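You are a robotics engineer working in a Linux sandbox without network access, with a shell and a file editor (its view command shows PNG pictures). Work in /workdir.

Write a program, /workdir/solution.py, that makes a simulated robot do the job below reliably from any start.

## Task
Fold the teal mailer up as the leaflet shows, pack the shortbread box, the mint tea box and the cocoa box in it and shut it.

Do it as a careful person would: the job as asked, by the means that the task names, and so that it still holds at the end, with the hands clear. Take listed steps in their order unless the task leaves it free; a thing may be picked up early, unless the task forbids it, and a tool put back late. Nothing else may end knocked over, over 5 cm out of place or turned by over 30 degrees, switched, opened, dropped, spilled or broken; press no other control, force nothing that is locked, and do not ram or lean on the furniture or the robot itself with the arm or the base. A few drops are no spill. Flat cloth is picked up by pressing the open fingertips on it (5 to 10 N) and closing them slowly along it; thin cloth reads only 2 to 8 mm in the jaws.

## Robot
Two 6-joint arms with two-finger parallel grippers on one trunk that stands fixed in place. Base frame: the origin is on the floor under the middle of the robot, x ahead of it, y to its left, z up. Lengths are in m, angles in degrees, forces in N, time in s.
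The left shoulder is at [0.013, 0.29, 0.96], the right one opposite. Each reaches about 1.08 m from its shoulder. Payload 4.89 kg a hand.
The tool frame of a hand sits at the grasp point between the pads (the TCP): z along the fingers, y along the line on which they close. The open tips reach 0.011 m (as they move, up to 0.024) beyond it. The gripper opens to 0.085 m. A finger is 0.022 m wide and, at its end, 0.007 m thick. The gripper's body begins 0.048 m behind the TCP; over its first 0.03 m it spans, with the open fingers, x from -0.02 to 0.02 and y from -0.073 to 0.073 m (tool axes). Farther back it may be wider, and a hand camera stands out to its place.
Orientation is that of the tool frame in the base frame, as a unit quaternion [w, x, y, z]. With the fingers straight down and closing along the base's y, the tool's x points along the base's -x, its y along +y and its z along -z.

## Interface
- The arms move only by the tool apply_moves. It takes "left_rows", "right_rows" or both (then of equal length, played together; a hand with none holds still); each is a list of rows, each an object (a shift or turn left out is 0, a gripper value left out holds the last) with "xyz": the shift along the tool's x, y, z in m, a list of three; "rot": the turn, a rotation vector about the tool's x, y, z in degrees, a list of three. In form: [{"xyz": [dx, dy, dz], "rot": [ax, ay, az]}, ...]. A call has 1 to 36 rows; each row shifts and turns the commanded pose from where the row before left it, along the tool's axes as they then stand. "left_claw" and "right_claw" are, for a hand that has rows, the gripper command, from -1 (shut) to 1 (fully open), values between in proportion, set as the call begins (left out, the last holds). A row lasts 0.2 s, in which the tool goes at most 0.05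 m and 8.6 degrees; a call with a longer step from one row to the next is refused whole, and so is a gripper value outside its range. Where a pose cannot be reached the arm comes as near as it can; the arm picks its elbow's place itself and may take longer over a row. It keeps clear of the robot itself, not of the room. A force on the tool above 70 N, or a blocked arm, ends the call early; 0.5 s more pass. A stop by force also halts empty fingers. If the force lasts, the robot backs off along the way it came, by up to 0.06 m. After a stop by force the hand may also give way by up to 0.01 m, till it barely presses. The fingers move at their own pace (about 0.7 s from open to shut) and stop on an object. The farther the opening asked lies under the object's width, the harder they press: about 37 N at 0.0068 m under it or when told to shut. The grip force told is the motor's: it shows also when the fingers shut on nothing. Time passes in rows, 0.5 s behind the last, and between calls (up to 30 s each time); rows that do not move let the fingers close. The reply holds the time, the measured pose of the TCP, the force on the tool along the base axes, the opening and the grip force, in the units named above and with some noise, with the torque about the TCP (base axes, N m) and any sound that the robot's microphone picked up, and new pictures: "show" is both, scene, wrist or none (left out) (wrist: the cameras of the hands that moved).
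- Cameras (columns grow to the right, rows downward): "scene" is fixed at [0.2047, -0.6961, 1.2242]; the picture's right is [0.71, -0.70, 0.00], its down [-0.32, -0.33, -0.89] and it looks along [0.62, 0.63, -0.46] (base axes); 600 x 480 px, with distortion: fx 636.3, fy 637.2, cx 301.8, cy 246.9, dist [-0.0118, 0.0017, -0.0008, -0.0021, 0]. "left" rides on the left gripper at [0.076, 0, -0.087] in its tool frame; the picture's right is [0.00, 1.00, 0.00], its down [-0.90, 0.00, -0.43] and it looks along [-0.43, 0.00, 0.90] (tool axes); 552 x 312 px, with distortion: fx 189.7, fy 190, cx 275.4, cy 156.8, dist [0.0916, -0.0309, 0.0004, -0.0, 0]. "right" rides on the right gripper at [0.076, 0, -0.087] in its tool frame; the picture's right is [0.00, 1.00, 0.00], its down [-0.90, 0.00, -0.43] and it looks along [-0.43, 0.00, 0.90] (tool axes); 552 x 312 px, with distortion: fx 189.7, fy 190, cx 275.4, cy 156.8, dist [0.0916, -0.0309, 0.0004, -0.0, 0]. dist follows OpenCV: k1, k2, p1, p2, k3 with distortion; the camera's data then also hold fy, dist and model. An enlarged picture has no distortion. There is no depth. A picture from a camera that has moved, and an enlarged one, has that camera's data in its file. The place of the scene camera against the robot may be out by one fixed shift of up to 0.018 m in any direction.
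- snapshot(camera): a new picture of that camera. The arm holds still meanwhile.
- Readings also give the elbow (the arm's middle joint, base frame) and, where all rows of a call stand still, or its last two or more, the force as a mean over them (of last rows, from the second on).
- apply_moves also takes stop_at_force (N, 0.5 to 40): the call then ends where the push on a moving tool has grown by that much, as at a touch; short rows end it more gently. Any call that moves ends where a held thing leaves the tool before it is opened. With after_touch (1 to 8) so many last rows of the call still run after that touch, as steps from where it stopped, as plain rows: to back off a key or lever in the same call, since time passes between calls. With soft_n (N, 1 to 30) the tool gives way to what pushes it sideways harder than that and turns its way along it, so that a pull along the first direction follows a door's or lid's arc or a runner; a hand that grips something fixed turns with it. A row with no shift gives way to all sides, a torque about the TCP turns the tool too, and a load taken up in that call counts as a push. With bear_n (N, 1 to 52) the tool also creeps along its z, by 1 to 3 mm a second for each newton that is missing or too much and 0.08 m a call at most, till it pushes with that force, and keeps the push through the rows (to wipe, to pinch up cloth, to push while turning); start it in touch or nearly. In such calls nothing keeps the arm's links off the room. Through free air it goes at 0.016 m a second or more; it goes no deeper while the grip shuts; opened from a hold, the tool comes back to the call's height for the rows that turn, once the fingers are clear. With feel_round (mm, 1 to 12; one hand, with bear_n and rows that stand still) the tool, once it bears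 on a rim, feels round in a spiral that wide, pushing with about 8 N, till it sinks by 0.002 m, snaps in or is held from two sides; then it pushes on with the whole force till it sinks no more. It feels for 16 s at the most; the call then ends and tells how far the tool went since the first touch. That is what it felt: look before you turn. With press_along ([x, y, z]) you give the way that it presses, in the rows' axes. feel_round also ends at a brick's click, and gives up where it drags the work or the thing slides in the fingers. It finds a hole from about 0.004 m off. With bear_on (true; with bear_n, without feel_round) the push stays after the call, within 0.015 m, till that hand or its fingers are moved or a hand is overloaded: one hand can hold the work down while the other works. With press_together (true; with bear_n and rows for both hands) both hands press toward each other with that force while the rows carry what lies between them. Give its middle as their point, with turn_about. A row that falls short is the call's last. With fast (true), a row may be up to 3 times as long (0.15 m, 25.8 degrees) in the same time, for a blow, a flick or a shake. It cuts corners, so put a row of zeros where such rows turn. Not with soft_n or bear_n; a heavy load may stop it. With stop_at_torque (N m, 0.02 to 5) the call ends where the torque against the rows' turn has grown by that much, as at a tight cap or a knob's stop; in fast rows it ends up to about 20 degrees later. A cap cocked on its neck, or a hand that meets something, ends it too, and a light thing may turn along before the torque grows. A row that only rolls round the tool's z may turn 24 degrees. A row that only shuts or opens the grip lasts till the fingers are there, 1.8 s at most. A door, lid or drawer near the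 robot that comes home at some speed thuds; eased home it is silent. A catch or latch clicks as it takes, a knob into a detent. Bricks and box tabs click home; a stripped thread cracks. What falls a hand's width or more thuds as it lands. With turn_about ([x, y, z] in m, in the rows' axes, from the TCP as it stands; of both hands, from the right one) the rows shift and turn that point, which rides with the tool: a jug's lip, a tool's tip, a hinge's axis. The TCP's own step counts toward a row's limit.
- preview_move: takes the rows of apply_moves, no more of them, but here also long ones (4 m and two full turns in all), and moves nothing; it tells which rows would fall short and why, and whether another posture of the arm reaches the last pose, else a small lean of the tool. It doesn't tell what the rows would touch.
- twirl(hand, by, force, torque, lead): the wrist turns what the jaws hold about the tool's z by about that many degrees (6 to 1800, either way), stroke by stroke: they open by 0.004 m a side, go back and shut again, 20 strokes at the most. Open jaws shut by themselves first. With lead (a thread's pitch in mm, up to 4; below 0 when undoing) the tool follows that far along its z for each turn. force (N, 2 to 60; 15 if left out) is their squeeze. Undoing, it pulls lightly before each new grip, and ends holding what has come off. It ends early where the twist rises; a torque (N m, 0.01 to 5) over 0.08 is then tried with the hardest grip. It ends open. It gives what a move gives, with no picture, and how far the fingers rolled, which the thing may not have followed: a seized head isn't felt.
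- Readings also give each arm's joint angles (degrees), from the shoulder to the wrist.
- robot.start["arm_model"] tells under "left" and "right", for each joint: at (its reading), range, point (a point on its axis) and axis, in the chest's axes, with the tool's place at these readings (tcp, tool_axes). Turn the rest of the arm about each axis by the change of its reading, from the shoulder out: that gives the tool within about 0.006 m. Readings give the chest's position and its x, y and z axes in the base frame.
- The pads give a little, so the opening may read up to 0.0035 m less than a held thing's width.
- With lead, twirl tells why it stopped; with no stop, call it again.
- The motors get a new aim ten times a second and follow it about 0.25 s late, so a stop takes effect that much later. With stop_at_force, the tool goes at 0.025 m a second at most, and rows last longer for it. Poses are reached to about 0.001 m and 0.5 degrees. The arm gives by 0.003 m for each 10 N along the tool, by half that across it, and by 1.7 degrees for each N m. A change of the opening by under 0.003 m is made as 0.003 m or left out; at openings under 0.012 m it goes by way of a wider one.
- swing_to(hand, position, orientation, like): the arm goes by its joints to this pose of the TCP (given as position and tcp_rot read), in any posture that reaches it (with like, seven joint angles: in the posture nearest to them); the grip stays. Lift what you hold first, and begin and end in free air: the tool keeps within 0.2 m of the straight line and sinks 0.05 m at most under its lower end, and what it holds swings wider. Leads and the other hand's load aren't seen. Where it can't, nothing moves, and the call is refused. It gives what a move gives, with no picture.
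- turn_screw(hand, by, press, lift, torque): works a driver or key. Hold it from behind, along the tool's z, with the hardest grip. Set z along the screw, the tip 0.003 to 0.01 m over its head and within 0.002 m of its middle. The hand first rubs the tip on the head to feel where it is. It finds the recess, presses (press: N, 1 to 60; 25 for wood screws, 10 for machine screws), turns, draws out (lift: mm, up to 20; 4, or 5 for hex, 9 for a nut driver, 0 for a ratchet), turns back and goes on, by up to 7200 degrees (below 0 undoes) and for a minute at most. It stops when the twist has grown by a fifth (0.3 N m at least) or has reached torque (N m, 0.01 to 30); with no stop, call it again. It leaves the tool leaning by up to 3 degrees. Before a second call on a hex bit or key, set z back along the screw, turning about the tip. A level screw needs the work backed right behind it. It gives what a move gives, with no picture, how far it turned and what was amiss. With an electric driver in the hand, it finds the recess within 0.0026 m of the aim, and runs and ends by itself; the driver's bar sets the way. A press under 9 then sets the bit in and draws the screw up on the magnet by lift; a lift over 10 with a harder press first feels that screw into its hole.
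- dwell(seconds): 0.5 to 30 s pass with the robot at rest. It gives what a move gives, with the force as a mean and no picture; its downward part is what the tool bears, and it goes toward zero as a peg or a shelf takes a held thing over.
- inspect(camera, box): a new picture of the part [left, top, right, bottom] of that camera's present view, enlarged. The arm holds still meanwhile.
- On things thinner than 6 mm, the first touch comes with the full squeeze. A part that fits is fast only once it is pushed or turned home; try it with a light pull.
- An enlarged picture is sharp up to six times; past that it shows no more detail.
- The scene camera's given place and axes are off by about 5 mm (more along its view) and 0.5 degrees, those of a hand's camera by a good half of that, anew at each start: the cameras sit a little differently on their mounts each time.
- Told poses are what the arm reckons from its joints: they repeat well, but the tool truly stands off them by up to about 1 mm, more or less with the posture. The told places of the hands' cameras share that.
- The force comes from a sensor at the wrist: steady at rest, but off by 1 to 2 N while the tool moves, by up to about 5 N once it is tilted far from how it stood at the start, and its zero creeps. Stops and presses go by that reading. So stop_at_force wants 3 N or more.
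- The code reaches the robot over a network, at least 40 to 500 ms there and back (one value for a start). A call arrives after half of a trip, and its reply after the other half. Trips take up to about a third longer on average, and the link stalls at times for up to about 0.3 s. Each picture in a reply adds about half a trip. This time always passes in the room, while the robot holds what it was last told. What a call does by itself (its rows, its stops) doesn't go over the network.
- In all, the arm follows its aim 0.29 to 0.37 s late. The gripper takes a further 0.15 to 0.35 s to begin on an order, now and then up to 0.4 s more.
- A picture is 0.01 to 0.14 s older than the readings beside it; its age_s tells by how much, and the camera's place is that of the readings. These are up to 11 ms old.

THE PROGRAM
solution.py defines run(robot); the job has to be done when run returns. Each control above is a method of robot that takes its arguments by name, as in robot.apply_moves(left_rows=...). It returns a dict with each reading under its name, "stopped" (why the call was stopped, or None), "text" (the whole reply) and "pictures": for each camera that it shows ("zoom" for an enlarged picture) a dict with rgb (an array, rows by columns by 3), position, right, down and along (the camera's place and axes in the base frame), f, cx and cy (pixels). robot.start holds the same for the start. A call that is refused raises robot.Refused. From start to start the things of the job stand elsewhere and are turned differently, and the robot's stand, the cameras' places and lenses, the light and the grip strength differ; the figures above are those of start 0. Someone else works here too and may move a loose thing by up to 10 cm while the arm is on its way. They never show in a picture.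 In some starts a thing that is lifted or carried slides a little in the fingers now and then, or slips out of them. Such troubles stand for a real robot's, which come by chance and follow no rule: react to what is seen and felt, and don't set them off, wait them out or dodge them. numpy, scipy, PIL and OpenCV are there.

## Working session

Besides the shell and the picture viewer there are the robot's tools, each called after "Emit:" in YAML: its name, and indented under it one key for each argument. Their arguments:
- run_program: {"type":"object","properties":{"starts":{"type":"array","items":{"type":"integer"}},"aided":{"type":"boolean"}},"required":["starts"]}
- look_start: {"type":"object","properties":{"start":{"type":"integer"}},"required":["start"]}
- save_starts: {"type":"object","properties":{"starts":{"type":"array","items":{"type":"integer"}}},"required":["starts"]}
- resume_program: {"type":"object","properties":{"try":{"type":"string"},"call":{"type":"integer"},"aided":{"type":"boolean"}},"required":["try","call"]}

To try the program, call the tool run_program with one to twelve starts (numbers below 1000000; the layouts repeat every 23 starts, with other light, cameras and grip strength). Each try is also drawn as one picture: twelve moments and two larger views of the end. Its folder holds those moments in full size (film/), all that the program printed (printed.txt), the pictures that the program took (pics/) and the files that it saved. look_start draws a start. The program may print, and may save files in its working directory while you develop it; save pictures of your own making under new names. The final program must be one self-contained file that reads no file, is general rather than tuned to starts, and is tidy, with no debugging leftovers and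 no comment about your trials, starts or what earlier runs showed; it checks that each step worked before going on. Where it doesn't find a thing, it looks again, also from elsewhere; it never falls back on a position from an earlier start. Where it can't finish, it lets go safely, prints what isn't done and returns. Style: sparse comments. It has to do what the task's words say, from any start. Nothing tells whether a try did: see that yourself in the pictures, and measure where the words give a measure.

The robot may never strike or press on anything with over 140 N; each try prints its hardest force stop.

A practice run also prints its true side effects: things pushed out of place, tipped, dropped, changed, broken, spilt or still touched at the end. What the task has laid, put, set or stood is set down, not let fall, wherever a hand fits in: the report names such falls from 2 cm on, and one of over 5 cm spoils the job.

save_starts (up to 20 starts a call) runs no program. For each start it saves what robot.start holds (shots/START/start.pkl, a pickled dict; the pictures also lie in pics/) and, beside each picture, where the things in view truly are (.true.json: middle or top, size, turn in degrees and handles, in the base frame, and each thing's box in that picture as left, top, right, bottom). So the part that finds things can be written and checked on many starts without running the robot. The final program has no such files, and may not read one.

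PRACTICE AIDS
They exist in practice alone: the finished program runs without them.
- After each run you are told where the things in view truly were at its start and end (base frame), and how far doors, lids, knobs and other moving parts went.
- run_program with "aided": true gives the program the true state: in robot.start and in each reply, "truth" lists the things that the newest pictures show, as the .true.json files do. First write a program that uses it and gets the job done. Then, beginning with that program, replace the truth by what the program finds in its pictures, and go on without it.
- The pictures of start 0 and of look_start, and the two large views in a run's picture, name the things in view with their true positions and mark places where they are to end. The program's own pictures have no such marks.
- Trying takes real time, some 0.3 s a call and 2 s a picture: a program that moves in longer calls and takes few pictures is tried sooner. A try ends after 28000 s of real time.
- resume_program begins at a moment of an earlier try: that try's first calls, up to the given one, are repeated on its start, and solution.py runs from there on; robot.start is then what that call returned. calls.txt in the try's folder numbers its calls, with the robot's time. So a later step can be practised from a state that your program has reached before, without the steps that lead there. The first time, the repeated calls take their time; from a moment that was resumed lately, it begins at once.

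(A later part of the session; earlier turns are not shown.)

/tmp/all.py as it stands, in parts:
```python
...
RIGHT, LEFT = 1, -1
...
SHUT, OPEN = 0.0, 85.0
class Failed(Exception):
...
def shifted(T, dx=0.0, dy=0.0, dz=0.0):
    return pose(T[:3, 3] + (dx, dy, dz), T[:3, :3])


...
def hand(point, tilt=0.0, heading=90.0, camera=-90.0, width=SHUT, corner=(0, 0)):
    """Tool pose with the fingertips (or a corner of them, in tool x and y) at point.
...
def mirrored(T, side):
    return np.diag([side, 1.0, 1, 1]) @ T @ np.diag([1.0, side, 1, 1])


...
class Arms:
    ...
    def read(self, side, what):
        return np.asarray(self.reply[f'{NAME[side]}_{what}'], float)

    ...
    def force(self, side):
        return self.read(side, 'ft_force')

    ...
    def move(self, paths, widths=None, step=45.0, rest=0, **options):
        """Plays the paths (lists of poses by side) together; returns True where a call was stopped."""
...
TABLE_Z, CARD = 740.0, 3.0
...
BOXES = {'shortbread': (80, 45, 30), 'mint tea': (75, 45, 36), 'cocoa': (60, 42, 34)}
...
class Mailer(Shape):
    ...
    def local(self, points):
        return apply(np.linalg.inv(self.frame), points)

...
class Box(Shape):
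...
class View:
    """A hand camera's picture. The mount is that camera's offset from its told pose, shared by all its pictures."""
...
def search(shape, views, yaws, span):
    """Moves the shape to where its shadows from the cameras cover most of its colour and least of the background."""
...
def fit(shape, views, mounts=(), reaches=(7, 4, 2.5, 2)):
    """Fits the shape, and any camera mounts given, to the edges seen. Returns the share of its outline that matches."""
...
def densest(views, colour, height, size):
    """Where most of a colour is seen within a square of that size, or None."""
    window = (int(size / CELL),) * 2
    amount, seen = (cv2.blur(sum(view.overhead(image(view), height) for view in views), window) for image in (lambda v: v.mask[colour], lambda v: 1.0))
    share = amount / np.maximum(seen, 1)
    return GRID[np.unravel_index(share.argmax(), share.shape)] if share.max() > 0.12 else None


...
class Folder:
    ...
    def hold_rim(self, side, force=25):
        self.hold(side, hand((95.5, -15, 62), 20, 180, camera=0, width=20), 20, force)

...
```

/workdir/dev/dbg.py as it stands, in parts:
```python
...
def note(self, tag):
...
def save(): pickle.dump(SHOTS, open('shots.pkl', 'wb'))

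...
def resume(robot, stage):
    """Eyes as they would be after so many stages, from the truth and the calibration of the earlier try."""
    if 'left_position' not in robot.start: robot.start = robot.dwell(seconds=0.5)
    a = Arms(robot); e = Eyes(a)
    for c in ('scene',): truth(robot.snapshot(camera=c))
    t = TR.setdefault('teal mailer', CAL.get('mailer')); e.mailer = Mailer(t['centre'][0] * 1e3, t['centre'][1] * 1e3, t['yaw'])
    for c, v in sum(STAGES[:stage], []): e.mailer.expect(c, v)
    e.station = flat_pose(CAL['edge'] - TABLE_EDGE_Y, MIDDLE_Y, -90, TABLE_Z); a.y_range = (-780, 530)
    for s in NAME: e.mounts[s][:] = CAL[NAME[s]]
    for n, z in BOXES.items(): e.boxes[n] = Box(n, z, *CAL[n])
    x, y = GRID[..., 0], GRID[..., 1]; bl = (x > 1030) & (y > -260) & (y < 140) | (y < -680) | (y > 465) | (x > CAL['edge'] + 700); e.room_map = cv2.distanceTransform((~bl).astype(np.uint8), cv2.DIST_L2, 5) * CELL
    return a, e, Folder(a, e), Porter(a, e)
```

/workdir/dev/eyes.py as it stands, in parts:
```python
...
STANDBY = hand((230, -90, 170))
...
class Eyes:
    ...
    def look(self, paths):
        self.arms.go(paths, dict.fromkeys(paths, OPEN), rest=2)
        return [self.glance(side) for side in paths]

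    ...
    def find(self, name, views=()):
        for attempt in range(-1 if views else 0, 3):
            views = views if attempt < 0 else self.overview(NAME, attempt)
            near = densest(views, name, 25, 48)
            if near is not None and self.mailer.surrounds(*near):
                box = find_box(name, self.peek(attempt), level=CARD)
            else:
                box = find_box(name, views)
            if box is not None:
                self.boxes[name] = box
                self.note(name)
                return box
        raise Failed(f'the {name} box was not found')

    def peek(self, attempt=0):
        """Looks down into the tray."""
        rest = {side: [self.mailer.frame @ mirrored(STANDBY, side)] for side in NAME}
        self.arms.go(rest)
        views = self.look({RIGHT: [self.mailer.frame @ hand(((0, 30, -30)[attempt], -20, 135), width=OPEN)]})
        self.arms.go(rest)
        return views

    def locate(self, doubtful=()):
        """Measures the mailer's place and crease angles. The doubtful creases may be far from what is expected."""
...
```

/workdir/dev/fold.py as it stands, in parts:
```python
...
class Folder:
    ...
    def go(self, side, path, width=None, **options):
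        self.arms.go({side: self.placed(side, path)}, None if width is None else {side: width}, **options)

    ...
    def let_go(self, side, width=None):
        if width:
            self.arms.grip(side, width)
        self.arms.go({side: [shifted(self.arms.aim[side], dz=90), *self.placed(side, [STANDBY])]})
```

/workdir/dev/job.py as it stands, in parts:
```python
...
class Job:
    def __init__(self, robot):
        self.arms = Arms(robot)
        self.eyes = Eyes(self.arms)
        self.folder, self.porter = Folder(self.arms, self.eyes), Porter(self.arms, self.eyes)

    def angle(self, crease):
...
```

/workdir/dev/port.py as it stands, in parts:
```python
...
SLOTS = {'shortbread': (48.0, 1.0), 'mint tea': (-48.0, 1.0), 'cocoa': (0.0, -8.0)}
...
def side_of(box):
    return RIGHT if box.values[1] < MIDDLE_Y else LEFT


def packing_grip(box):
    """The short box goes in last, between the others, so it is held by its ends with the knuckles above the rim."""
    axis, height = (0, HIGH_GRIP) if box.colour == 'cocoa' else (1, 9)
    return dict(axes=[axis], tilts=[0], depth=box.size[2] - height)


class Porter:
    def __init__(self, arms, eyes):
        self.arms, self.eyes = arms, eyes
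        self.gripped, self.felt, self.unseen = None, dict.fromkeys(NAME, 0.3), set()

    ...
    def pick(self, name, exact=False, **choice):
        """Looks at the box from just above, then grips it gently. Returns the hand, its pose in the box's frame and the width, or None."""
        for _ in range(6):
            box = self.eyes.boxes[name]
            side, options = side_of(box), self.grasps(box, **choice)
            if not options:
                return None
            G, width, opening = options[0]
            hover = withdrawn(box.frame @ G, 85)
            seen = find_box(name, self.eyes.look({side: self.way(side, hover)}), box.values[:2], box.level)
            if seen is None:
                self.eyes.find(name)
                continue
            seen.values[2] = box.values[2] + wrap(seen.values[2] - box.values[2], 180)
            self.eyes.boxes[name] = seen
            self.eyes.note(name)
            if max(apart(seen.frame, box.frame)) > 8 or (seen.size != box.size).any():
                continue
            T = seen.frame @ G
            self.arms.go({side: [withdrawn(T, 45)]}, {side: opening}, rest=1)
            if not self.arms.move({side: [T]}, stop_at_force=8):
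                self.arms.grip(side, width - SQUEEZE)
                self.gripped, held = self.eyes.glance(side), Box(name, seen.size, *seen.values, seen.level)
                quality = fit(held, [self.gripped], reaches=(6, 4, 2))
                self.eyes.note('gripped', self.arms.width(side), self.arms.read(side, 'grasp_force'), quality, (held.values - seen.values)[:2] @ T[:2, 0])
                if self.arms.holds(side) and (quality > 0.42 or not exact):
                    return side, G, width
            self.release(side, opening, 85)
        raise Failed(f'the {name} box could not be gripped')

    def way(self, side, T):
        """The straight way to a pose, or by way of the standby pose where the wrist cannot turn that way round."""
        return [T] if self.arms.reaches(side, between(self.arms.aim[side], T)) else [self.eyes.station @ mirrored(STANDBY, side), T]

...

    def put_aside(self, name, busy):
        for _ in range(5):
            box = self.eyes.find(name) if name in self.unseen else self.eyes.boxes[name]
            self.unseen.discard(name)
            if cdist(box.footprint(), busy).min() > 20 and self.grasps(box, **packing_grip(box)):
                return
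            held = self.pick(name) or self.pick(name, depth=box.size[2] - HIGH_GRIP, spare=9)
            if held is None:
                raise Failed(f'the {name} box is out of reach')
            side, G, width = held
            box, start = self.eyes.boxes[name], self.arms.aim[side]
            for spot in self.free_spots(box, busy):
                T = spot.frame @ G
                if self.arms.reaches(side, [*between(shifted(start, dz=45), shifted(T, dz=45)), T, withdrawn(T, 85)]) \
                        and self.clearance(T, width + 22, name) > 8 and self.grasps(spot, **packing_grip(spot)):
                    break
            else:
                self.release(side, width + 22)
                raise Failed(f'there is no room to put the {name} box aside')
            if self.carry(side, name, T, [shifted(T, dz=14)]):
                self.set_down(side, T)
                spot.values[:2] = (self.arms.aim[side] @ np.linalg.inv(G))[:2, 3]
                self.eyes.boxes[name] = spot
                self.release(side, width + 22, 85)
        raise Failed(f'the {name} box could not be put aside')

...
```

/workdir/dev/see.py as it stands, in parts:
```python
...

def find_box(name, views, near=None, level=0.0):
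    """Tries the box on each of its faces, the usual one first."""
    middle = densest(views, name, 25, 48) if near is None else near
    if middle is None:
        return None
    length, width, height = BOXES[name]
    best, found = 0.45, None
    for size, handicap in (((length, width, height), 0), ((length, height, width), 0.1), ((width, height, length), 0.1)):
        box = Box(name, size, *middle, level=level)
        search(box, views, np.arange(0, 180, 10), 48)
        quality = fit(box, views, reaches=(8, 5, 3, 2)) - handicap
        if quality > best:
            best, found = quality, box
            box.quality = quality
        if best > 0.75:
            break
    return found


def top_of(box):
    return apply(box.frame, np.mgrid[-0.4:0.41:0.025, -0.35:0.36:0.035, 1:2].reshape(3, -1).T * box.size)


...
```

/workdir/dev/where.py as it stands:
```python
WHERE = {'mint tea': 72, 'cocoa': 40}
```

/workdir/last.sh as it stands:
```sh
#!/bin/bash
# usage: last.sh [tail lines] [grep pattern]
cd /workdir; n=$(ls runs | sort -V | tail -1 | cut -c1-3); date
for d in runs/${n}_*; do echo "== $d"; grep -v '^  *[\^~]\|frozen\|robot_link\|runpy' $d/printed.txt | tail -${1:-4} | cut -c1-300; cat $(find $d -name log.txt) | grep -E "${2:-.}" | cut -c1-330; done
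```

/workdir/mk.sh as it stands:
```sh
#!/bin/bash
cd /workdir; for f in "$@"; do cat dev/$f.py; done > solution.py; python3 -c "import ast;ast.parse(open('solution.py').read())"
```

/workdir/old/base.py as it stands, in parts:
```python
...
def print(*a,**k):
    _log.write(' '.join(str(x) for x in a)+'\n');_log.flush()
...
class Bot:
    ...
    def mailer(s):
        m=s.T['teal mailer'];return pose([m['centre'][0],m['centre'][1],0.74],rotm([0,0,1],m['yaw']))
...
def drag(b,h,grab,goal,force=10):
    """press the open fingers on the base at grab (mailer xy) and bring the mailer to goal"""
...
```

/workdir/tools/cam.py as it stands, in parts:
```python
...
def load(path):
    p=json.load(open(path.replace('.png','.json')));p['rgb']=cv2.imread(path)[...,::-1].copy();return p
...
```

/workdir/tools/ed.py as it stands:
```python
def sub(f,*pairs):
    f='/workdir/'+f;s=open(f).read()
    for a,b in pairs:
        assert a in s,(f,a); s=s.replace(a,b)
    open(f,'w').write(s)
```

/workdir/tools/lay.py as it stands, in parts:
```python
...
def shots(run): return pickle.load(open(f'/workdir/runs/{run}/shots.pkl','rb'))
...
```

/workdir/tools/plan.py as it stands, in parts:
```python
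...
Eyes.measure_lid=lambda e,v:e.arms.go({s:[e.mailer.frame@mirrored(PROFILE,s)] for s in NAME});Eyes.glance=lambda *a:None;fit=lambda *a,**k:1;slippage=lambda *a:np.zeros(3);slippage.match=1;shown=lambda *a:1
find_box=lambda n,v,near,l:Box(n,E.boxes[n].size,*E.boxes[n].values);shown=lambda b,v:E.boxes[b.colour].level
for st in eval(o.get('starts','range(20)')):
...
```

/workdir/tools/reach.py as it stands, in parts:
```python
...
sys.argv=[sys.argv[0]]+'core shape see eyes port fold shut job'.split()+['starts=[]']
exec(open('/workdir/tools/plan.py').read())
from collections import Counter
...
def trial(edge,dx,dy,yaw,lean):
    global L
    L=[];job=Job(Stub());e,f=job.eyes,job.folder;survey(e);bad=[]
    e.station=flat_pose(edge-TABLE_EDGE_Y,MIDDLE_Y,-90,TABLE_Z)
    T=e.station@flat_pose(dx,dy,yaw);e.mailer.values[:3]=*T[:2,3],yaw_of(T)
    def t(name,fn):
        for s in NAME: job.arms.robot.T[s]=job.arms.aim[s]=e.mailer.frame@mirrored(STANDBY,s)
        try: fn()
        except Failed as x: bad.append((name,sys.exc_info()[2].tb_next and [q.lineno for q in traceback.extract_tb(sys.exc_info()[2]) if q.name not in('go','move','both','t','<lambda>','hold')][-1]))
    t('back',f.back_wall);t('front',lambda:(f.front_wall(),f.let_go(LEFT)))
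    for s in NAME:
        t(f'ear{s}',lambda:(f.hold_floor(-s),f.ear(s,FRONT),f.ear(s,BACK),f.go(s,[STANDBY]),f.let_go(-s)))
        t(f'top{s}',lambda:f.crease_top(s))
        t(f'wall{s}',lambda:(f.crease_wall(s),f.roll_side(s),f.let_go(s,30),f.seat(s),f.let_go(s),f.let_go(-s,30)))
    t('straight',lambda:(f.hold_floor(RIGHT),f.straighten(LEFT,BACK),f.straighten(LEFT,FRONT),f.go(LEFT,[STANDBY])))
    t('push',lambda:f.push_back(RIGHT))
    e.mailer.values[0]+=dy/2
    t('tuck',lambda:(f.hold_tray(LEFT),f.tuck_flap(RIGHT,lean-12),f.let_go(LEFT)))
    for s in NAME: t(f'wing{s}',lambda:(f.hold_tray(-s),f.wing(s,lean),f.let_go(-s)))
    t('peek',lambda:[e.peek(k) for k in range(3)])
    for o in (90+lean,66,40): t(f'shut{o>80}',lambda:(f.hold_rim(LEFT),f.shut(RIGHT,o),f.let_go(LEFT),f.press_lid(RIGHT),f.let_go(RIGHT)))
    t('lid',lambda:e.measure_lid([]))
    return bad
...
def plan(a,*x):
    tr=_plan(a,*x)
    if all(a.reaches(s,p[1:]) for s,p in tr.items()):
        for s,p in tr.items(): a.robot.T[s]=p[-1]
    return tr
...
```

Emit:
resume_program:
  try: "059_start33"
  call: 326
  aided: true

```text
start 33: the program ran to its end; ended at 912 s after 35 calls; force stops 0; side effects: mint tea box was let fall 4 cm into its place; picture: runs/062_start33/film.png
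truly, at the start (base frame, m): teal mailer middle [0.749, -0.035, 0.741], turned -104.0 degrees; shortbread box middle [0.964, -0.442, 0.755], turned -15.0 degrees; teal mailer inside top [0.753, -0.036, 0.743], turned -104.0 degrees; mint tea box middle [0.855, 0.222, 0.758], turned 72.0 degrees; cocoa box middle [0.815, -0.327, 0.757], turned 82.0 degrees; teal mailer left front ear middle [0.693, 0.099, 0.741], turned to -0.0 degrees (shut 90.0, open 0.0); teal mailer front wall middle [0.663, -0.013, 0.741], turned to 0.0 degrees (shut 90.0, open 0.0); teal mailer left wall top middle [0.787, 0.117, 0.741], turned to 0.0 degrees (shut 90.0, open 0.0); teal mailer left inner wall middle [0.795, 0.148, 0.741], turned to 0.0 degrees (shut 90.0, open 0.0); teal mailer left outer wall middle [0.779, 0.085, 0.741], turned to -0.0 degrees (shut 90.0, open 0.0)
truly, at the end (base frame, m): teal mailer middle [0.693, -0.056, 0.741], turned -90.0 degrees; shortbread box middle [0.696, -0.103, 0.758], turned -1.0 degrees; teal mailer inside top [0.697, -0.056, 0.743], turned -90.0 degrees; mint tea box middle [0.676, 0.01, 0.765], turned 0.0 degrees; cocoa box middle [0.823, -0.461, 0.757], turned 82.0 degrees; teal mailer left wall top middle [0.693, 0.035, 0.8], turned to 93.6 degrees (shut 90.0, open 0.0); teal mailer right wall top middle [0.692, -0.146, 0.8], turned to 94.7 degrees (shut 90.0, open 0.0); teal mailer left lid wing middle [0.755, 0.023, 0.863], turned to 97.0 degrees (shut 90.0, open 0.0); teal mailer right lid wing middle [0.754, -0.136, 0.863], turned to 94.9 degrees (shut 90.0, open 0.0); teal mailer left outer wall middle [0.693, 0.038, 0.771], turned to 89.6 degrees (shut 90.0, open 0.0); teal mailer right outer wall middle [0.692, -0.149, 0.771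], turned to 89.6 degrees (shut 90.0, open 0.0); teal mailer right inner wall middle [0.692, -0.142, 0.771], turned to 85.4 degrees (shut 90.0, open 0.0); teal mailer left inner wall middle [0.693, 0.031, 0.771], turned to 86.0 degrees (shut 90.0, open 0.0); teal mailer right back ear middle [0.725, -0.146, 0.77], turned to 89.5 degrees (shut 90.0, open 0.0); teal mailer front wall middle [0.634, -0.055, 0.771], turned to 90.5 degrees (shut 90.0, open 0.0); teal mailer tuck flap middle [0.782, -0.056, 0.929], turned to 53.9 degrees (shut 90.0, open 0.0)
truly, parts that move: teal mailer left front ear turns from 90 (shut) to 0 (open) degrees: -0 at the start, -0 to -0 on the way, -0 at the end; teal mailer front wall turns from 90 (shut) to 0 (open) degrees: 0 at the start, 0 to 90.5 on the way, 90.5 at the end; teal mailer left wall top turns from 90 (shut) to 0 (open) degrees: 0 at the start, 0 to 93.7 on the way, 93.6 at the end; teal mailer left inner wall turns from 90 (shut) to 0 (open) degrees: 0 at the start, 0 to 86.1 on the way, 86 at the end; teal mailer left outer wall turns from 90 (shut) to 0 (open) degrees: -0 at the start, -0 to 89.6 on the way, 89.6 at the end; teal mailer right lid wing turns from 90 (shut) to 0 (open) degrees: 95 at the start, 94.9 to 95 on the way, 94.9 at the end; teal mailer tuck flap turns from 90 (shut) to 0 (open) degrees: 53.9 at the start, 53.9 to 53.9 on the way, 53.9 at the end; teal mailer right wall top turns from 90 (shut) to 0 (open) degrees: 94.7 at the start, 94.7 to 94.7 on the way, 94.7 at the end
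```

```bash
cd /workdir && ./last.sh 0 | cut -c1-170
```

```text
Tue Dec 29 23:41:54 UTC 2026
== runs/062_start33
 852.2 locate      [695.4, -40.8, -90.6] err [3.4, 0.2, -0.6] bw=91/89 l=-27/-22 fw=88/90 rbe=90 rfe=90 lbe=90 lfe=90 row=88/90 low=90/90 rwt=90/95 lwt=90/94 riw=90/85 li
 852.2 shown       s [48, 4, 18] y-1 t0 [0.67, 0.0, 0.0]
 862.0 fits        shortbread 0.94 [50.88, 4.11, 3.0] -1.64
 864.4 mint tea    [663.38, 342.16, -0.07] h 36.0 q 0.96 err [0.4, 1.2, -0.1]
 872.3 gripped     44.8 7.5 0.67 -0.01
DROPPED mint tea -67 -20 80
 880.1 carried     51.3 0.8 [0.4, 1.5, -1.1] None
 886.3 locate      [695.5, -55.9, -90.3] err [2.5, 0.1, -0.3] lbe=86 0.88
 886.3 shown       s [47, 3, 18] y-1 t0 m [-66, -17, 25] y0 t90 [0.61, 0.65, 0.0]
 896.2 fits        shortbread 0.92 [49.28, 3.64, 3.0] -1.46
 911.4 mint tea    [682.39, 10.09, 0.19] h 36.0 q 0.91 err [6.4, 0.1, 0.2]
FAILED the mint tea box is out of reach
```

```bash
cd /workdir && cat > /tmp/q.py <<'EOF'
import sys,pickle;sys.path[:0]=['/workdir/tools']
exec(''.join(open(f'/workdir/dev/{f}.py').read() for f in 'core shape see eyes port'.split()))
from PIL import Image
S=pickle.load(open(sys.argv[1]+'/shots.pkl','rb'));name=sys.argv[2]
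for i,s in enumerate(S): print(i,s['name'],s['t'],end='; ')
print()
for i in map(int,sys.argv[3:]):
    s=S[i];v=[View(s['pic'],s['mount'],s['w'])];t=s['truth'][name+' box'];l,w,h=BOXES[name]
    for size in ((l,w,h),(l,h,w),(w,h,l)):
        b=Box(name,size,*densest(v,name,25,48),level=CARD);search(b,v,np.arange(0,180,10),48);q=fit(b,v,reaches=(8,5,3,2));print(i,size,round(q,2),b.values.round(1),t['centre'])
Image.fromarray(np.vstack([S[int(i)]['pic']['rgb'] for i in sys.argv[3:]])).save('/tmp/v.png')
EOF
python3 /tmp/q.py runs/062_start33 'mint tea' -2 -1
```

```text
0 right 852.2; 1 left 852.2; 2 right 859.1; 3 left 864.4; 4 left 872.3; 5 right 886.3; 6 left 886.3; 7 right 893.3; 8 right 898.6; 9 left 898.6; 10 right 902.2; 11 left 902.2; 12 right 908.2; 
-2 (75, 45, 36) 0.13 [672.1  -5.5  37. ] [0.676, 0.01, 0.765]
-2 (75, 36, 45) 0.7 [ 6.763e+02  1.040e+01 -5.000e-01] [0.676, 0.01, 0.765]
-2 (45, 36, 75) 0.77 [712.5 -61.1  89. ] [0.676, 0.01, 0.765]
-1 (75, 45, 36) 0.91 [6.824e+02 1.010e+01 2.000e-01] [0.676, 0.01, 0.765]
-1 (75, 36, 45) 1.0 [676.9  10.4   0. ] [0.676, 0.01, 0.765]
-1 (45, 36, 75) 0.52 [647.6  -3.2   1.2] [0.676, 0.01, 0.765]
```

View /tmp/v.png

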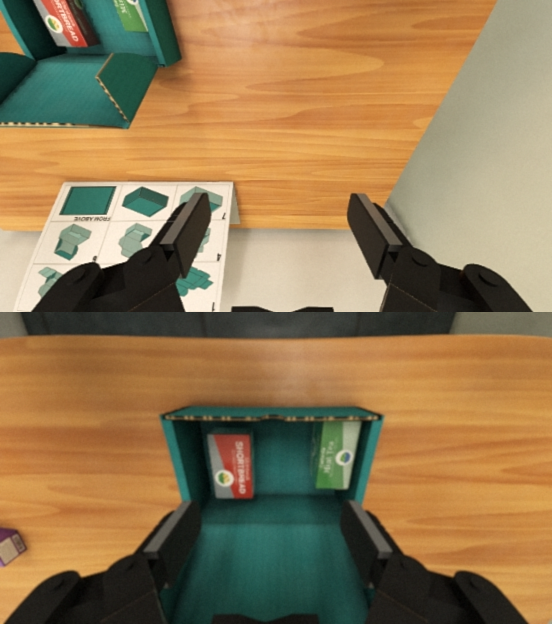

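```bash
cd /workdir && sed -n '/^def find_box/,/^def top_of/p' dev/see.py; python3 - <<'EOF'
import sys,re;sys.path[:0]=['/workdir/tools']
from ed import sub
s=open('/workdir/dev/see.py').read()
a,b=s.index('def find_box'),s.index('def top_of')
s=s[:a]+'''def find_box(name, views, likely=None, near=None, level=0.0):
    """Tries the box on each of its faces, beginning with the likely one (given as length, width, height)."""
    middle = densest(views, name, 25, 48) if near is None else near
    if middle is None:
        return None
    length, width, height = BOXES[name]
    best, found = 0.45, None
    for size in sorted(((length, width, height), (length, height, width), (width, height, length)), key=lambda size: size != likely):
        box = Box(name, size, *middle, level=level)
        search(box, views, np.arange(0, 180, 10), 48)
        quality = fit(box, views, reaches=(8, 5, 3, 2)) - 0.1 * (size != likely)
        box.quality = quality
        if quality > best:
            best, found = quality, box
        if likely and best > 0.75:
            break
    return found


'''+s[b:]
open('/workdir/dev/see.py','w').write(s)
sub('dev/eyes.py',("find_box(name, self.peek(attempt), level=CARD)","find_box(name, self.peek((30, -30), -30 - 10 * attempt), level=CARD)"),
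("box = find_box(name, views)","box = find_box(name, views, BOXES[name])"),
("def peek(self, attempt=0):","def peek(self, across=(0,), y=-20):"),
("views = self.look({RIGHT: [self.mailer.frame @ hand(((0, 30, -30)[attempt], -20, 135), width=OPEN)]})","views = [view for x in across for view in self.look({RIGHT: [self.mailer.frame @ hand((x, y, 135), width=OPEN)]})]"))
sub('dev/port.py',("self.eyes.look({side: self.way(side, hover)}), box.values[:2], box.level)","self.eyes.look({side: self.way(side, hover)}), tuple(box.size), box.values[:2], box.level)"),
('''            if held is None:
                raise Failed(f'the {name} box is out of reach')
''','''            if held is None and self.eyes.boxes[name].level:
                self.drag(name)
                continue
            if held is None:
                raise Failed(f'the {name} box is out of reach')
'''),
('''    def put_aside(self, name, busy):
        for _ in range(5):
''','''    def drag(self, name):
        """Draws a box that lies too close to the tray's walls for the fingers into the open, by a fingertip on its top."""
        frame, side = self.eyes.mailer.frame, side_of(self.eyes.boxes[name])
        start, goal = self.eyes.mailer.local(self.eyes.boxes[name].frame[:3, 3]), (0.58 * SLOTS[name][0], -2, 0)
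        start, goal = (frame @ hand((*np.clip(spot[:2], (-66, -40), (66, 18)), 0)) for spot in (start, goal))
        self.arms.go({side: [shifted(start, dz=140), shifted(start, dz=85)]}, {side: SHUT})
        self.arms.move({side: [shifted(start, dz=30)]}, step=4, stop_at_force=5)
        self.eyes.note('touched', self.arms.aim[side][2, 3] - start[2, 3], self.arms.force(side))
        goal[2, 3] = self.arms.aim[side][2, 3]
        self.arms.move({side: [goal]}, step=3, bear_n=6)
        self.eyes.note('dragged', self.arms.aim[side][2, 3] - start[2, 3], self.arms.force(side))
        self.arms.go({side: [shifted(self.arms.aim[side], dz=100), frame @ mirrored(STANDBY, side)]})
        self.eyes.locate()
        self.unseen.add(name)

    def put_aside(self, name, busy):
        for _ in range(7):
'''))
sub('tools/plan.py',("find_box=lambda n,v,near,l:","find_box=lambda n,v,k,near,l:"))
sub('tools/reach.py',("[e.peek(k) for k in range(3)]","[e.peek((30,-30),k) for k in (-20,-50)]"))
EOF
./mk.sh core shape see eyes port fold shut job dbg cal drop where t8 t9
```

```text
def find_box(name, views, near=None, level=0.0):
    """Tries the box on each of its faces, the usual one first."""
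    middle = densest(views, name, 25, 48) if near is None else near
    if middle is None:
        return None
    length, width, height = BOXES[name]
    best, found = 0.45, None
    for size, handicap in (((length, width, height), 0), ((length, height, width), 0.1), ((width, height, length), 0.1)):
        box = Box(name, size, *middle, level=level)
        search(box, views, np.arange(0, 180, 10), 48)
        quality = fit(box, views, reaches=(8, 5, 3, 2)) - handicap
        if quality > best:
            best, found = quality, box
            box.quality = quality
        if best > 0.75:
            break
    return found


def top_of(box):
```

Emit:
resume_program:
  try: "059_start33"
  call: 326
  aided: true

```text
start 33: the program ran to its end; ended at 1023 s after 95 calls; force stops 0; side effects: none; picture: runs/063_start33/film.png
truly, at the start (base frame, m): teal mailer middle [0.749, -0.035, 0.741], turned -104.0 degrees; shortbread box middle [0.964, -0.442, 0.755], turned -15.0 degrees; teal mailer inside top [0.753, -0.036, 0.743], turned -104.0 degrees; mint tea box middle [0.855, 0.222, 0.758], turned 72.0 degrees; cocoa box middle [0.815, -0.327, 0.757], turned 82.0 degrees; teal mailer left front ear middle [0.693, 0.099, 0.741], turned to -0.0 degrees (shut 90.0, open 0.0); teal mailer front wall middle [0.663, -0.013, 0.741], turned to 0.0 degrees (shut 90.0, open 0.0); teal mailer left wall top middle [0.787, 0.117, 0.741], turned to 0.0 degrees (shut 90.0, open 0.0); teal mailer left inner wall middle [0.795, 0.148, 0.741], turned to 0.0 degrees (shut 90.0, open 0.0); teal mailer left outer wall middle [0.779, 0.085, 0.741], turned to -0.0 degrees (shut 90.0, open 0.0)
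truly, at the end (base frame, m): teal mailer middle [0.692, -0.041, 0.741], turned -90.0 degrees; shortbread box middle [0.696, -0.089, 0.758], turned -1.0 degrees; teal mailer inside top [0.696, -0.041, 0.743], turned -90.0 degrees; mint tea box middle [0.683, 0.346, 0.762], turned -10.0 degrees; cocoa box middle [0.823, -0.461, 0.757], turned 82.0 degrees; teal mailer right wall top middle [0.692, -0.131, 0.8], turned to 94.7 degrees (shut 90.0, open 0.0); teal mailer right lid wing middle [0.754, -0.121, 0.863], turned to 95.0 degrees (shut 90.0, open 0.0); teal mailer right outer wall middle [0.692, -0.134, 0.771], turned to 89.6 degrees (shut 90.0, open 0.0); teal mailer front wall middle [0.634, -0.04, 0.771], turned to 90.5 degrees (shut 90.0, open 0.0); teal mailer tuck flap middle [0.782, -0.041, 0.929], turned to 53.9 degrees (shut 90.0, open 0.0); teal mailer lid middle [0.774, -0.041, 0.854], turned to -21.9 degrees (shut 90.0, open 0.0); teal mailer left wall top middle [0.693, 0.049, 0.8], turned to 93.7 degrees (shut 90.0, open 0.0); teal mailer left outer wall middle [0.693, 0.053, 0.771], turned to 89.6 degrees (shut 90.0, open 0.0); teal mailer left inner wall middle [0.693, 0.046, 0.771], turned to 86.1 degrees (shut 90.0, open 0.0); teal mailer left lid wing middle [0.755, 0.038, 0.863], turned to 97.0 degrees (shut 90.0, open 0.0); teal mailer back wall middle [0.752, -0.041, 0.771], turned to 89.4 degrees (shut 90.0, open 0.0)
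truly, parts that move: teal mailer left front ear turns from 90 (shut) to 0 (open) degrees: -0 at the start, -0 to -0 on the way, -0 at the end; teal mailer front wall turns from 90 (shut) to 0 (open) degrees: 0 at the start, 0 to 90.5 on the way, 90.5 at the end; teal mailer left wall top turns from 90 (shut) to 0 (open) degrees: 0 at the start, 0 to 93.7 on the way, 93.7 at the end; teal mailer left inner wall turns from 90 (shut) to 0 (open) degrees: 0 at the start, 0 to 86.1 on the way, 86.1 at the end; teal mailer left outer wall turns from 90 (shut) to 0 (open) degrees: -0 at the start, -0 to 89.6 on the way, 89.6 at the end; teal mailer right lid wing turns from 90 (shut) to 0 (open) degrees: 95 at the start, 95 to 95 on the way, 95 at the end; teal mailer tuck flap turns from 90 (shut) to 0 (open) degrees: 53.9 at the start, 53.9 to 53.9 on the way, 53.9 at the end; teal mailer right wall top turns from 90 (shut) to 0 (open) degrees: 94.7 at the start, 94.7 to 94.7 on the way, 94.7 at the end
```

```bash
cd /workdir && ./last.sh 2 | cut -c1-170
```

```text
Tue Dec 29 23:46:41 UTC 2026
== runs/063_start33
 852.2 locate      [695.4, -40.8, -90.6] err [3.4, 0.2, -0.6] bw=91/89 l=-27/-22 fw=88/90 rbe=90 rfe=90 lbe=90 lfe=90 row=88/90 low=90/90 rwt=90/95 lwt=90/94 riw=90/85 li
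 852.2 shown       s [48, 4, 18] y-1 t0 [0.67, 0.0, 0.0]
 862.2 fits        shortbread 0.97 [50.98, 4.18, 3.0] -1.32
 864.5 mint tea    [663.93, 342.0, -0.35] h 36.0 q 1.0 err [0.9, 1.0, -0.3]
 873.1 gripped     44.3 8.0 0.63 -0.07
DROPPED mint tea -67 -20 80
 880.9 carried     50.0 0.0 [0.1, 1.3, -0.7] None
 887.0 locate      [695.3, -40.9, -90.5] err [3.3, 0.1, -0.5] 0.9
 887.0 shown       s [48, 4, 18] y-1 t0 m [-29, -16, 25] y-8 t90 [0.65, 0.2, 0.0]
 897.0 fits        shortbread 0.91 [50.68, 3.39, 3.0] -1.38
 914.7 mint tea    [676.34, -12.97, 171.4] h 45.0 q 0.72 err [0.3, -1.0, -0.6]
 917.5 mint tea    [676.57, -11.22, 170.4] h 45.0 q 0.83 err [0.6, 0.8, -1.6]
 924.8 gripped     35.6 8.0 0.8 -0.3
 932.6 carried     35.6 8.0 [-0.8, 1.5, -2.0] None
 935.4 set down    -0.08 35.6 8.3
 940.6 mint tea    [683.21, 340.4, 171.03] h 45.0 q 0.91 err [1.2, 0.4, 0.0]
 947.9 gripped     35.6 8.2 0.27 0.88
 954.4 mint tea    [682.58, 341.74, 170.85] h 45.0 q 0.92 err [-0.4, 0.7, -0.1]
 962.3 gripped     35.6 7.7 0.23 0.03
 968.8 mint tea    [683.06, 342.61, 170.73] h 45.0 q 0.92 err [0.1, 0.6, -0.3]
 976.7 gripped     35.6 8.1 0.2 -0.03
 983.0 mint tea    [683.48, 343.44, 171.02] h 45.0 q 0.91 err [0.5, 1.4, 0.0]
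 990.7 gripped     35.6 8.4 0.2 0.06
 997.2 mint tea    [683.06, 344.57, 170.26] h 45.0 q 0.92 err [0.1, 0.6, 0.3]
1004.9 gripped     35.6 8.9 0.27 3.66
1011.2 mint tea    [683.69, 345.62, 170.31] h 45.0 q 0.88 err [0.7, 0.6, 0.3]
1018.8 gripped     35.6 8.3 0.3 -3.34
FAILED the mint tea box could not be gripped
```

```bash
cd /workdir && python3 - <<'EOF'
import sys,re;sys.path[:0]=['/workdir/tools']
from ed import sub
sub('dev/port.py',("depth=box.size[2] - height)","depth=min(box.size[2] - height, 27))"))
EOF
echo "WHERE = {'mint tea': 78}" > dev/where.py; ./mk.sh core shape see eyes port fold shut job dbg cal drop where t8 t9
```

```text
(no output)
```

Emit:
resume_program:
  try: "059_start33"
  call: 326
  aided: true

```text
start 33: the program ran to its end; ended at 1158 s after 170 calls; force stops 0; side effects: mint tea box was let fall 5 cm into its place; picture: runs/064_start33/film.png
truly, at the start (base frame, m): teal mailer middle [0.749, -0.035, 0.741], turned -104.0 degrees; shortbread box middle [0.964, -0.442, 0.755], turned -15.0 degrees; teal mailer inside top [0.753, -0.036, 0.743], turned -104.0 degrees; mint tea box middle [0.855, 0.222, 0.758], turned 72.0 degrees; cocoa box middle [0.815, -0.327, 0.757], turned 82.0 degrees; teal mailer left front ear middle [0.693, 0.099, 0.741], turned to -0.0 degrees (shut 90.0, open 0.0); teal mailer front wall middle [0.663, -0.013, 0.741], turned to 0.0 degrees (shut 90.0, open 0.0); teal mailer left wall top middle [0.787, 0.117, 0.741], turned to 0.0 degrees (shut 90.0, open 0.0); teal mailer left inner wall middle [0.795, 0.148, 0.741], turned to 0.0 degrees (shut 90.0, open 0.0); teal mailer left outer wall middle [0.779, 0.085, 0.741], turned to -0.0 degrees (shut 90.0, open 0.0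)
truly, at the end (base frame, m): teal mailer middle [0.721, -0.064, 0.741], turned -92.0 degrees; shortbread box middle [0.722, -0.112, 0.758], turned -3.0 degrees; teal mailer inside top [0.725, -0.064, 0.743], turned -92.0 degrees; mint tea box middle [0.712, -0.014, 0.765], turned -3.0 degrees; cocoa box middle [0.823, -0.461, 0.757], turned 82.0 degrees; teal mailer right wall top middle [0.718, -0.154, 0.8], turned to 94.6 degrees (shut 90.0, open 0.0); teal mailer front wall middle [0.662, -0.062, 0.771], turned to 90.5 degrees (shut 90.0, open 0.0); teal mailer left wall top middle [0.724, 0.026, 0.8], turned to 93.7 degrees (shut 90.0, open 0.0); teal mailer right lid wing middle [0.779, -0.146, 0.863], turned to 94.9 degrees (shut 90.0, open 0.0); teal mailer right outer wall middle [0.718, -0.157, 0.771], turned to 89.6 degrees (shut 90.0, open 0.0); teal mailer right inner wall middle [0.718, -0.15, 0.771], turned to 85.4 degrees (shut 90.0, open 0.0); teal mailer left lid wing middle [0.784, 0.014, 0.863], turned to 96.9 degrees (shut 90.0, open 0.0); teal mailer left outer wall middle [0.724, 0.03, 0.771], turned to 89.6 degrees (shut 90.0, open 0.0); teal mailer left inner wall middle [0.723, 0.023, 0.771], turned to 86.2 degrees (shut 90.0, open 0.0); teal mailer tuck flap middle [0.809, -0.066, 0.929], turned to 53.8 degrees (shut 90.0, open 0.0); teal mailer lid middle [0.802, -0.066, 0.854], turned to -21.2 degrees (shut 90.0, open 0.0)
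truly, parts that move: teal mailer left front ear turns from 90 (shut) to 0 (open) degrees: -0 at the start, -0 to -0 on the way, -0 at the end; teal mailer front wall turns from 90 (shut) to 0 (open) degrees: 0 at the start, 0 to 90.5 on the way, 90.5 at the end; teal mailer left wall top turns from 90 (shut) to 0 (open) degrees: 0 at the start, 0 to 93.7 on the way, 93.7 at the end; teal mailer left inner wall turns from 90 (shut) to 0 (open) degrees: 0 at the start, 0 to 86.2 on the way, 86.2 at the end; teal mailer left outer wall turns from 90 (shut) to 0 (open) degrees: -0 at the start, -0 to 89.6 on the way, 89.6 at the end; teal mailer right lid wing turns from 90 (shut) to 0 (open) degrees: 95 at the start, 94.9 to 95 on the way, 94.9 at the end; teal mailer tuck flap turns from 90 (shut) to 0 (open) degrees: 53.9 at the start, 53.8 to 53.9 on the way, 53.8 at the end; teal mailer right wall top turns from 90 (shut) to 0 (open) degrees: 94.7 at the start, 94.6 to 94.7 on the way, 94.6 at the end
```

```bash
cd /workdir && ./last.sh 2 | grep -v ' \. \|locate' | cut -c1-150
```

```text
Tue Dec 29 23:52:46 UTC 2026
== runs/064_start33
 852.2 shown       s [48, 4, 18] y-1 t0 [0.67, 0.0, 0.0]
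 862.2 fits        shortbread 0.91 [51.01, 4.09, 3.0] -1.59
 864.5 mint tea    [663.48, 342.28, -0.69] h 36.0 q 0.94 err [0.5, 1.3, -0.7]
 873.0 gripped     44.3 7.6 0.77 -0.46
DROPPED mint tea -77 -20 80
 880.8 carried     50.0 0.4 [-0.1, 1.1, -0.7] None
 887.2 shown       s [48, 4, 18] y0 t0 m [-64, -17, 25] y0 t90 [0.64, 0.68, 0.0]
 897.0 fits        shortbread 0.91 [50.59, 3.27, 3.0] -1.06
 914.6 mint tea    [678.65, 22.55, -0.93] h 45.0 q 0.84 err [1.6, 0.6, 0.1]
 920.8 touched     47.6 [-0.2, 1.7, 0.4]
 924.5 dragged     39.8 [-0.4, 1.5, -1.1]
 950.2 mint tea    [682.33, 20.39, -0.39] h 45.0 q 0.9 err [1.3, 0.4, 0.6]
 956.4 touched     47.5 [0.6, 1.4, 1.1]
 960.2 dragged     40.7 [-0.1, 1.4, -1.2]
 985.5 mint tea    [687.16, 16.3, -1.16] h 45.0 q 0.87 err [1.2, 0.3, -0.2]
 991.6 touched     47.3 [0.8, 1.5, -0.3]
 995.2 dragged     44.6 [-0.1, 0.9, -0.9]
1020.5 mint tea    [693.11, 8.14, -2.54] h 45.0 q 0.84 err [1.1, 0.1, -0.5]
1026.7 touched     47.5 [-0.1, 0.8, 0.0]
1029.9 dragged     44.2 [-0.3, 1.3, -1.1]
1055.2 mint tea    [698.91, 3.61, -1.68] h 45.0 q 0.75 err [1.9, 0.6, 0.3]
1061.3 touched     47.4 [0.2, 0.9, 0.2]
1064.6 dragged     47.1 [-3.3, 1.7, 5.5]
1107.3 mint tea    [699.13, -3.73, -3.92] h 45.0 q 0.53 err [-3.9, 0.3, -1.9]
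1113.5 touched     47.6 [-0.4, 0.7, -0.4]
1116.7 dragged     47.0 [-2.5, 1.6, 4.7]
1142.1 mint tea    [710.77, -8.58, -4.22] h 45.0 q 0.76 err [1.8, -0.6, -1.2]
1148.3 touched     47.4 [-0.4, 0.8, 0.5]
1151.2 dragged     47.2 [-2.9, 1.5, 6.5]
FAILED the mint tea box could not be put aside
```

```bash
cd /workdir && python3 - <<'EOF'
import sys,re;sys.path[:0]=['/workdir/tools']
from ed import sub
sub('dev/port.py',('''    def __init__(self, arms, eyes):
        self.arms, self.eyes = arms, eyes
''','''    def __init__(self, arms, eyes, folder):
        self.arms, self.eyes, self.folder = arms, eyes, folder
'''),
('''        self.arms.go({side: [shifted(start, dz=140), shifted(start, dz=85)]}, {side: SHUT})
''','''        self.folder.hold_rim(-side)
        self.arms.go({side: [shifted(start, dz=140), shifted(start, dz=85)]}, {side: SHUT})
'''),
('''        goal[2, 3] = self.arms.aim[side][2, 3]
        self.arms.move({side: [goal]}, step=3, bear_n=6)
''','''        goal[2, 3] = self.arms.aim[side][2, 3] - 3
        self.arms.move({side: [shifted(self.arms.aim[side], dz=-3)] * 4 + [goal]}, step=3, bear_n=10)
'''),
('''        self.arms.go({side: [shifted(self.arms.aim[side], dz=100), frame @ mirrored(STANDBY, side)]})
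        self.eyes.locate()
''','''        self.folder.let_go(side)
        self.folder.let_go(-side)
        self.eyes.locate()
'''))
sub('dev/job.py',("        self.folder, self.porter = Folder(self.arms, self.eyes), Porter(self.arms, self.eyes)\n","        self.folder = Folder(self.arms, self.eyes)\n        self.porter = Porter(self.arms, self.eyes, self.folder)\n"))
sub('dev/dbg.py',("Folder(a, e), Porter(a, e)","Folder(a, e), Porter(a, e, Folder(a, e))"))
EOF
./mk.sh core shape see eyes port fold shut job dbg cal drop where t8 t9
```

```text
(no output)
```

Emit:
resume_program:
  try: "059_start33"
  call: 326
  aided: true

```text
start 33: the program ran to its end; ended at 1202 s after 158 calls; force stops 0; side effects: mint tea box was let fall 5 cm into its place; picture: runs/065_start33/film.png
truly, at the start (base frame, m): teal mailer middle [0.749, -0.035, 0.741], turned -104.0 degrees; shortbread box middle [0.964, -0.442, 0.755], turned -15.0 degrees; teal mailer inside top [0.753, -0.036, 0.743], turned -104.0 degrees; mint tea box middle [0.855, 0.222, 0.758], turned 72.0 degrees; cocoa box middle [0.815, -0.327, 0.757], turned 82.0 degrees; teal mailer left front ear middle [0.693, 0.099, 0.741], turned to -0.0 degrees (shut 90.0, open 0.0); teal mailer front wall middle [0.663, -0.013, 0.741], turned to 0.0 degrees (shut 90.0, open 0.0); teal mailer left wall top middle [0.787, 0.117, 0.741], turned to 0.0 degrees (shut 90.0, open 0.0); teal mailer left inner wall middle [0.795, 0.148, 0.741], turned to 0.0 degrees (shut 90.0, open 0.0); teal mailer left outer wall middle [0.779, 0.085, 0.741], turned to -0.0 degrees (shut 90.0, open 0.0)
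truly, at the end (base frame, m): teal mailer middle [0.693, -0.041, 0.741], turned -91.0 degrees; teal mailer right wall top middle [0.692, -0.131, 0.8], turned to 94.6 degrees (shut 90.0, open 0.0); teal mailer left wall top middle [0.694, 0.049, 0.8], turned to 93.6 degrees (shut 90.0, open 0.0); teal mailer right outer wall middle [0.692, -0.135, 0.771], turned to 89.6 degrees (shut 90.0, open 0.0); teal mailer left outer wall middle [0.694, 0.052, 0.771], turned to 89.6 degrees (shut 90.0, open 0.0); teal mailer right lid wing middle [0.692, -0.121, 0.777], turned to 95.0 degrees (shut 90.0, open 0.0); teal mailer left inner wall middle [0.694, 0.045, 0.771], turned to 86.0 degrees (shut 90.0, open 0.0); teal mailer lid middle [0.694, -0.041, 0.799], turned to 90.6 degrees (shut 90.0, open 0.0); teal mailer front wall middle [0.634, -0.041, 0.771], turned to 89.2 degrees (shut 90.0, open 0.0); teal mailer tuck flap middle [0.637, -0.041, 0.771], turned to 89.0 degrees (shut 90.0, open 0.0); teal mailer back wall middle [0.752, -0.042, 0.771], turned to 91.2 degrees (shut 90.0, open 0.0)
truly, parts that move: teal mailer left front ear turns from 90 (shut) to 0 (open) degrees: -0 at the start, -0 to -0 on the way, -0 at the end; teal mailer front wall turns from 90 (shut) to 0 (open) degrees: 0 at the start, 0 to 90.5 on the way, 89.2 at the end; teal mailer left wall top turns from 90 (shut) to 0 (open) degrees: 0 at the start, 0 to 93.7 on the way, 93.6 at the end; teal mailer left inner wall turns from 90 (shut) to 0 (open) degrees: 0 at the start, 0 to 86.1 on the way, 86 at the end; teal mailer left outer wall turns from 90 (shut) to 0 (open) degrees: -0 at the start, -0 to 89.6 on the way, 89.6 at the end; teal mailer right lid wing turns from 90 (shut) to 0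 (open) degrees: 95 at the start, 95 to 95 on the way, 95 at the end; teal mailer tuck flap turns from 90 (shut) to 0 (open) degrees: 53.9 at the start, 53.9 to 113.7 on the way, 89 at the end; teal mailer right wall top turns from 90 (shut) to 0 (open) degrees: 94.7 at the start, 94.6 to 94.7 on the way, 94.6 at the end
```

```bash
cd /workdir && ./last.sh 2 | grep -v ' \. \|locate' | cut -c1-150
```

```text
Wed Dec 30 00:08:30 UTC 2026
== runs/065_start33
 852.2 shown       s [48, 4, 18] y-1 t0 [0.67, 0.0, 0.0]
 862.1 fits        shortbread 0.94 [50.44, 4.55, 3.0] -0.63
 864.3 mint tea    [663.58, 342.16, -0.59] h 36.0 q 0.96 err [0.6, 1.2, -0.6]
 872.9 gripped     44.3 8.1 0.6 -0.16
DROPPED mint tea -77 -20 80
 880.7 carried     50.0 0.1 [-0.3, 1.1, -0.7] None
 886.9 shown       s [48, 3, 18] y-1 t0 m [-61, -14, 25] y3 t90 [0.65, 0.73, 0.0]
 897.1 fits        shortbread 0.94 [50.7, 3.65, 3.0] -0.59
 914.7 mint tea    [681.28, 20.04, 2.36] h 45.0 q 0.77 err [2.3, 0.0, -0.6]
 928.2 touched     47.7 [-0.4, 1.3, -0.1]
 932.7 dragged     47.7 [-7.5, 2.6, 12.4]
 964.8 mint tea    [690.44, 5.2, 0.24] h 45.0 q 0.72 err [1.4, 0.2, -1.8]
 978.5 touched     47.5 [-0.2, 1.2, -0.3]
 981.8 dragged     48.2 [-7.1, 4.6, 13.8]
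1012.5 mint tea    [693.98, -1.07, 0.61] h 45.0 q 0.81 err [2.0, -0.1, -0.4]
1015.3 mint tea    [692.75, 0.33, 1.34] h 45.0 q 1.0 err [0.8, 1.3, 0.3]
1023.6 gripped     35.6 7.6 0.87 0.61
1031.3 carried     35.6 7.7 [0.5, 1.1, -1.6] None
1034.3 set down    0.02 35.6 8.0
1039.7 mint tea    [680.95, 341.51, 1.72] h 45.0 q 0.88 err [-1.0, 1.5, 0.7]
1046.7 gripped     35.6 8.2 0.7 0.49
1053.1 carried     35.6 8.2 [0.3, 1.3, -1.3] None
1053.1 slip        [0.0, 0.0, 0.0] 0.97
1061.5 set down    0.42 35.6 8.0
1070.8 slid out    35.6 [-0.2, 0.8, -0.1]
1081.0 shown       s [48, 3, 18] y-1 t0 m [-48, 6, 25] y-1 t90 [0.67, 0.63, 0.0]
1091.1 fits        shortbread 0.94 [50.63, 4.79, 3.0] -1.23
1091.1 fits        mint tea 1.0 [-47.28, 3.39, 3.0] -0.65
1094.0 cocoa       [823.43, -461.86, 82.22] h 34.0 q 0.92 err [0.4, -0.9, 0.2]
1101.6 gripped     59.7 7.8 0.57 -0.3
1109.6 carried     59.7 7.6 [-0.8, 0.0, -1.0] None
1109.6 slip        [0.0, 0.0, 0.0] 0.95
1118.0 set down    0.31 59.7 8.3
1129.8 shown       s [48, 3, 18] y-1 t0 m [-48, 6, 25] y-1 t90 c [2, -5, 20] y-1 t0 [0.65, 0.57, 0.6]
DONE
```

```bash
cd /workdir && echo "WHERE = {'cocoa': 50}" > dev/where.py; ./mk.sh core shape see eyes port fold shut job dbg cal drop where t8 t9
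```

```text
(no output)
```

Emit:
resume_program:
  try: "059_start33"
  call: 326
  aided: true

```text
start 33: the program ran to its end; ended at 1076 s after 117 calls; force stops 0; side effects: none; picture: runs/066_start33/film.png
truly, at the start (base frame, m): teal mailer middle [0.749, -0.035, 0.741], turned -104.0 degrees; shortbread box middle [0.964, -0.442, 0.755], turned -15.0 degrees; teal mailer inside top [0.753, -0.036, 0.743], turned -104.0 degrees; mint tea box middle [0.855, 0.222, 0.758], turned 72.0 degrees; cocoa box middle [0.815, -0.327, 0.757], turned 82.0 degrees; teal mailer left front ear middle [0.693, 0.099, 0.741], turned to -0.0 degrees (shut 90.0, open 0.0); teal mailer front wall middle [0.663, -0.013, 0.741], turned to 0.0 degrees (shut 90.0, open 0.0); teal mailer left wall top middle [0.787, 0.117, 0.741], turned to 0.0 degrees (shut 90.0, open 0.0); teal mailer left inner wall middle [0.795, 0.148, 0.741], turned to 0.0 degrees (shut 90.0, open 0.0); teal mailer left outer wall middle [0.779, 0.085, 0.741], turned to -0.0 degrees (shut 90.0, open 0.0)
truly, at the end (base frame, m): teal mailer middle [0.693, -0.04, 0.741], turned -90.0 degrees; shortbread box middle [0.693, -0.068, 0.758], turned -1.0 degrees; teal mailer inside top [0.697, -0.041, 0.743], turned -90.0 degrees; mint tea box middle [0.696, 0.007, 0.761], turned -1.0 degrees; cocoa box middle [0.661, -0.057, 0.803], turned 131.0 degrees; teal mailer left wall top middle [0.693, 0.05, 0.8], turned to 93.6 degrees (shut 90.0, open 0.0); teal mailer right wall top middle [0.692, -0.131, 0.8], turned to 94.7 degrees (shut 90.0, open 0.0); teal mailer right lid wing middle [0.754, -0.121, 0.863], turned to 95.0 degrees (shut 90.0, open 0.0); teal mailer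 left lid wing middle [0.755, 0.038, 0.863], turned to 97.0 degrees (shut 90.0, open 0.0); teal mailer right outer wall middle [0.692, -0.134, 0.771], turned to 89.6 degrees (shut 90.0, open 0.0); teal mailer left outer wall middle [0.693, 0.053, 0.771], turned to 89.6 degrees (shut 90.0, open 0.0); teal mailer right inner wall middle [0.692, -0.127, 0.771], turned to 85.4 degrees (shut 90.0, open 0.0); teal mailer left inner wall middle [0.693, 0.046, 0.771], turned to 86.1 degrees (shut 90.0, open 0.0); teal mailer right back ear middle [0.725, -0.131, 0.77], turned to 89.5 degrees (shut 90.0, open 0.0); teal mailer front wall middle [0.634, -0.04, 0.771], turned to 90.5 degrees (shut 90.0, open 0.0); teal mailer tuck flap middle [0.782, -0.041, 0.929], turned to 53.9 degrees (shut 90.0, open 0.0)
truly, parts that move: teal mailer left front ear turns from 90 (shut) to 0 (open) degrees: -0 at the start, -0 to -0 on the way, -0 at the end; teal mailer front wall turns from 90 (shut) to 0 (open) degrees: 0 at the start, 0 to 90.5 on the way, 90.5 at the end; teal mailer left wall top turns from 90 (shut) to 0 (open) degrees: 0 at the start, 0 to 93.7 on the way, 93.6 at the end; teal mailer left inner wall turns from 90 (shut) to 0 (open) degrees: 0 at the start, 0 to 86.1 on the way, 86.1 at the end; teal mailer left outer wall turns from 90 (shut) to 0 (open) degrees: -0 at the start, -0 to 89.9 on the way, 89.6 at the end; teal mailer right lid wing turns from 90 (shut) to 0 (open) degrees: 95 at the start, 95 to 95 on the way, 95 at the end; teal mailer tuck flap turns from 90 (shut) to 0 (open) degrees: 53.9 at the start, 53.9 to 53.9 on the way, 53.9 at the end; teal mailer right wall top turns from 90 (shut) to 0 (open) degrees: 94.7 at the start, 94.7 to 94.7 on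 the way, 94.7 at the end
```

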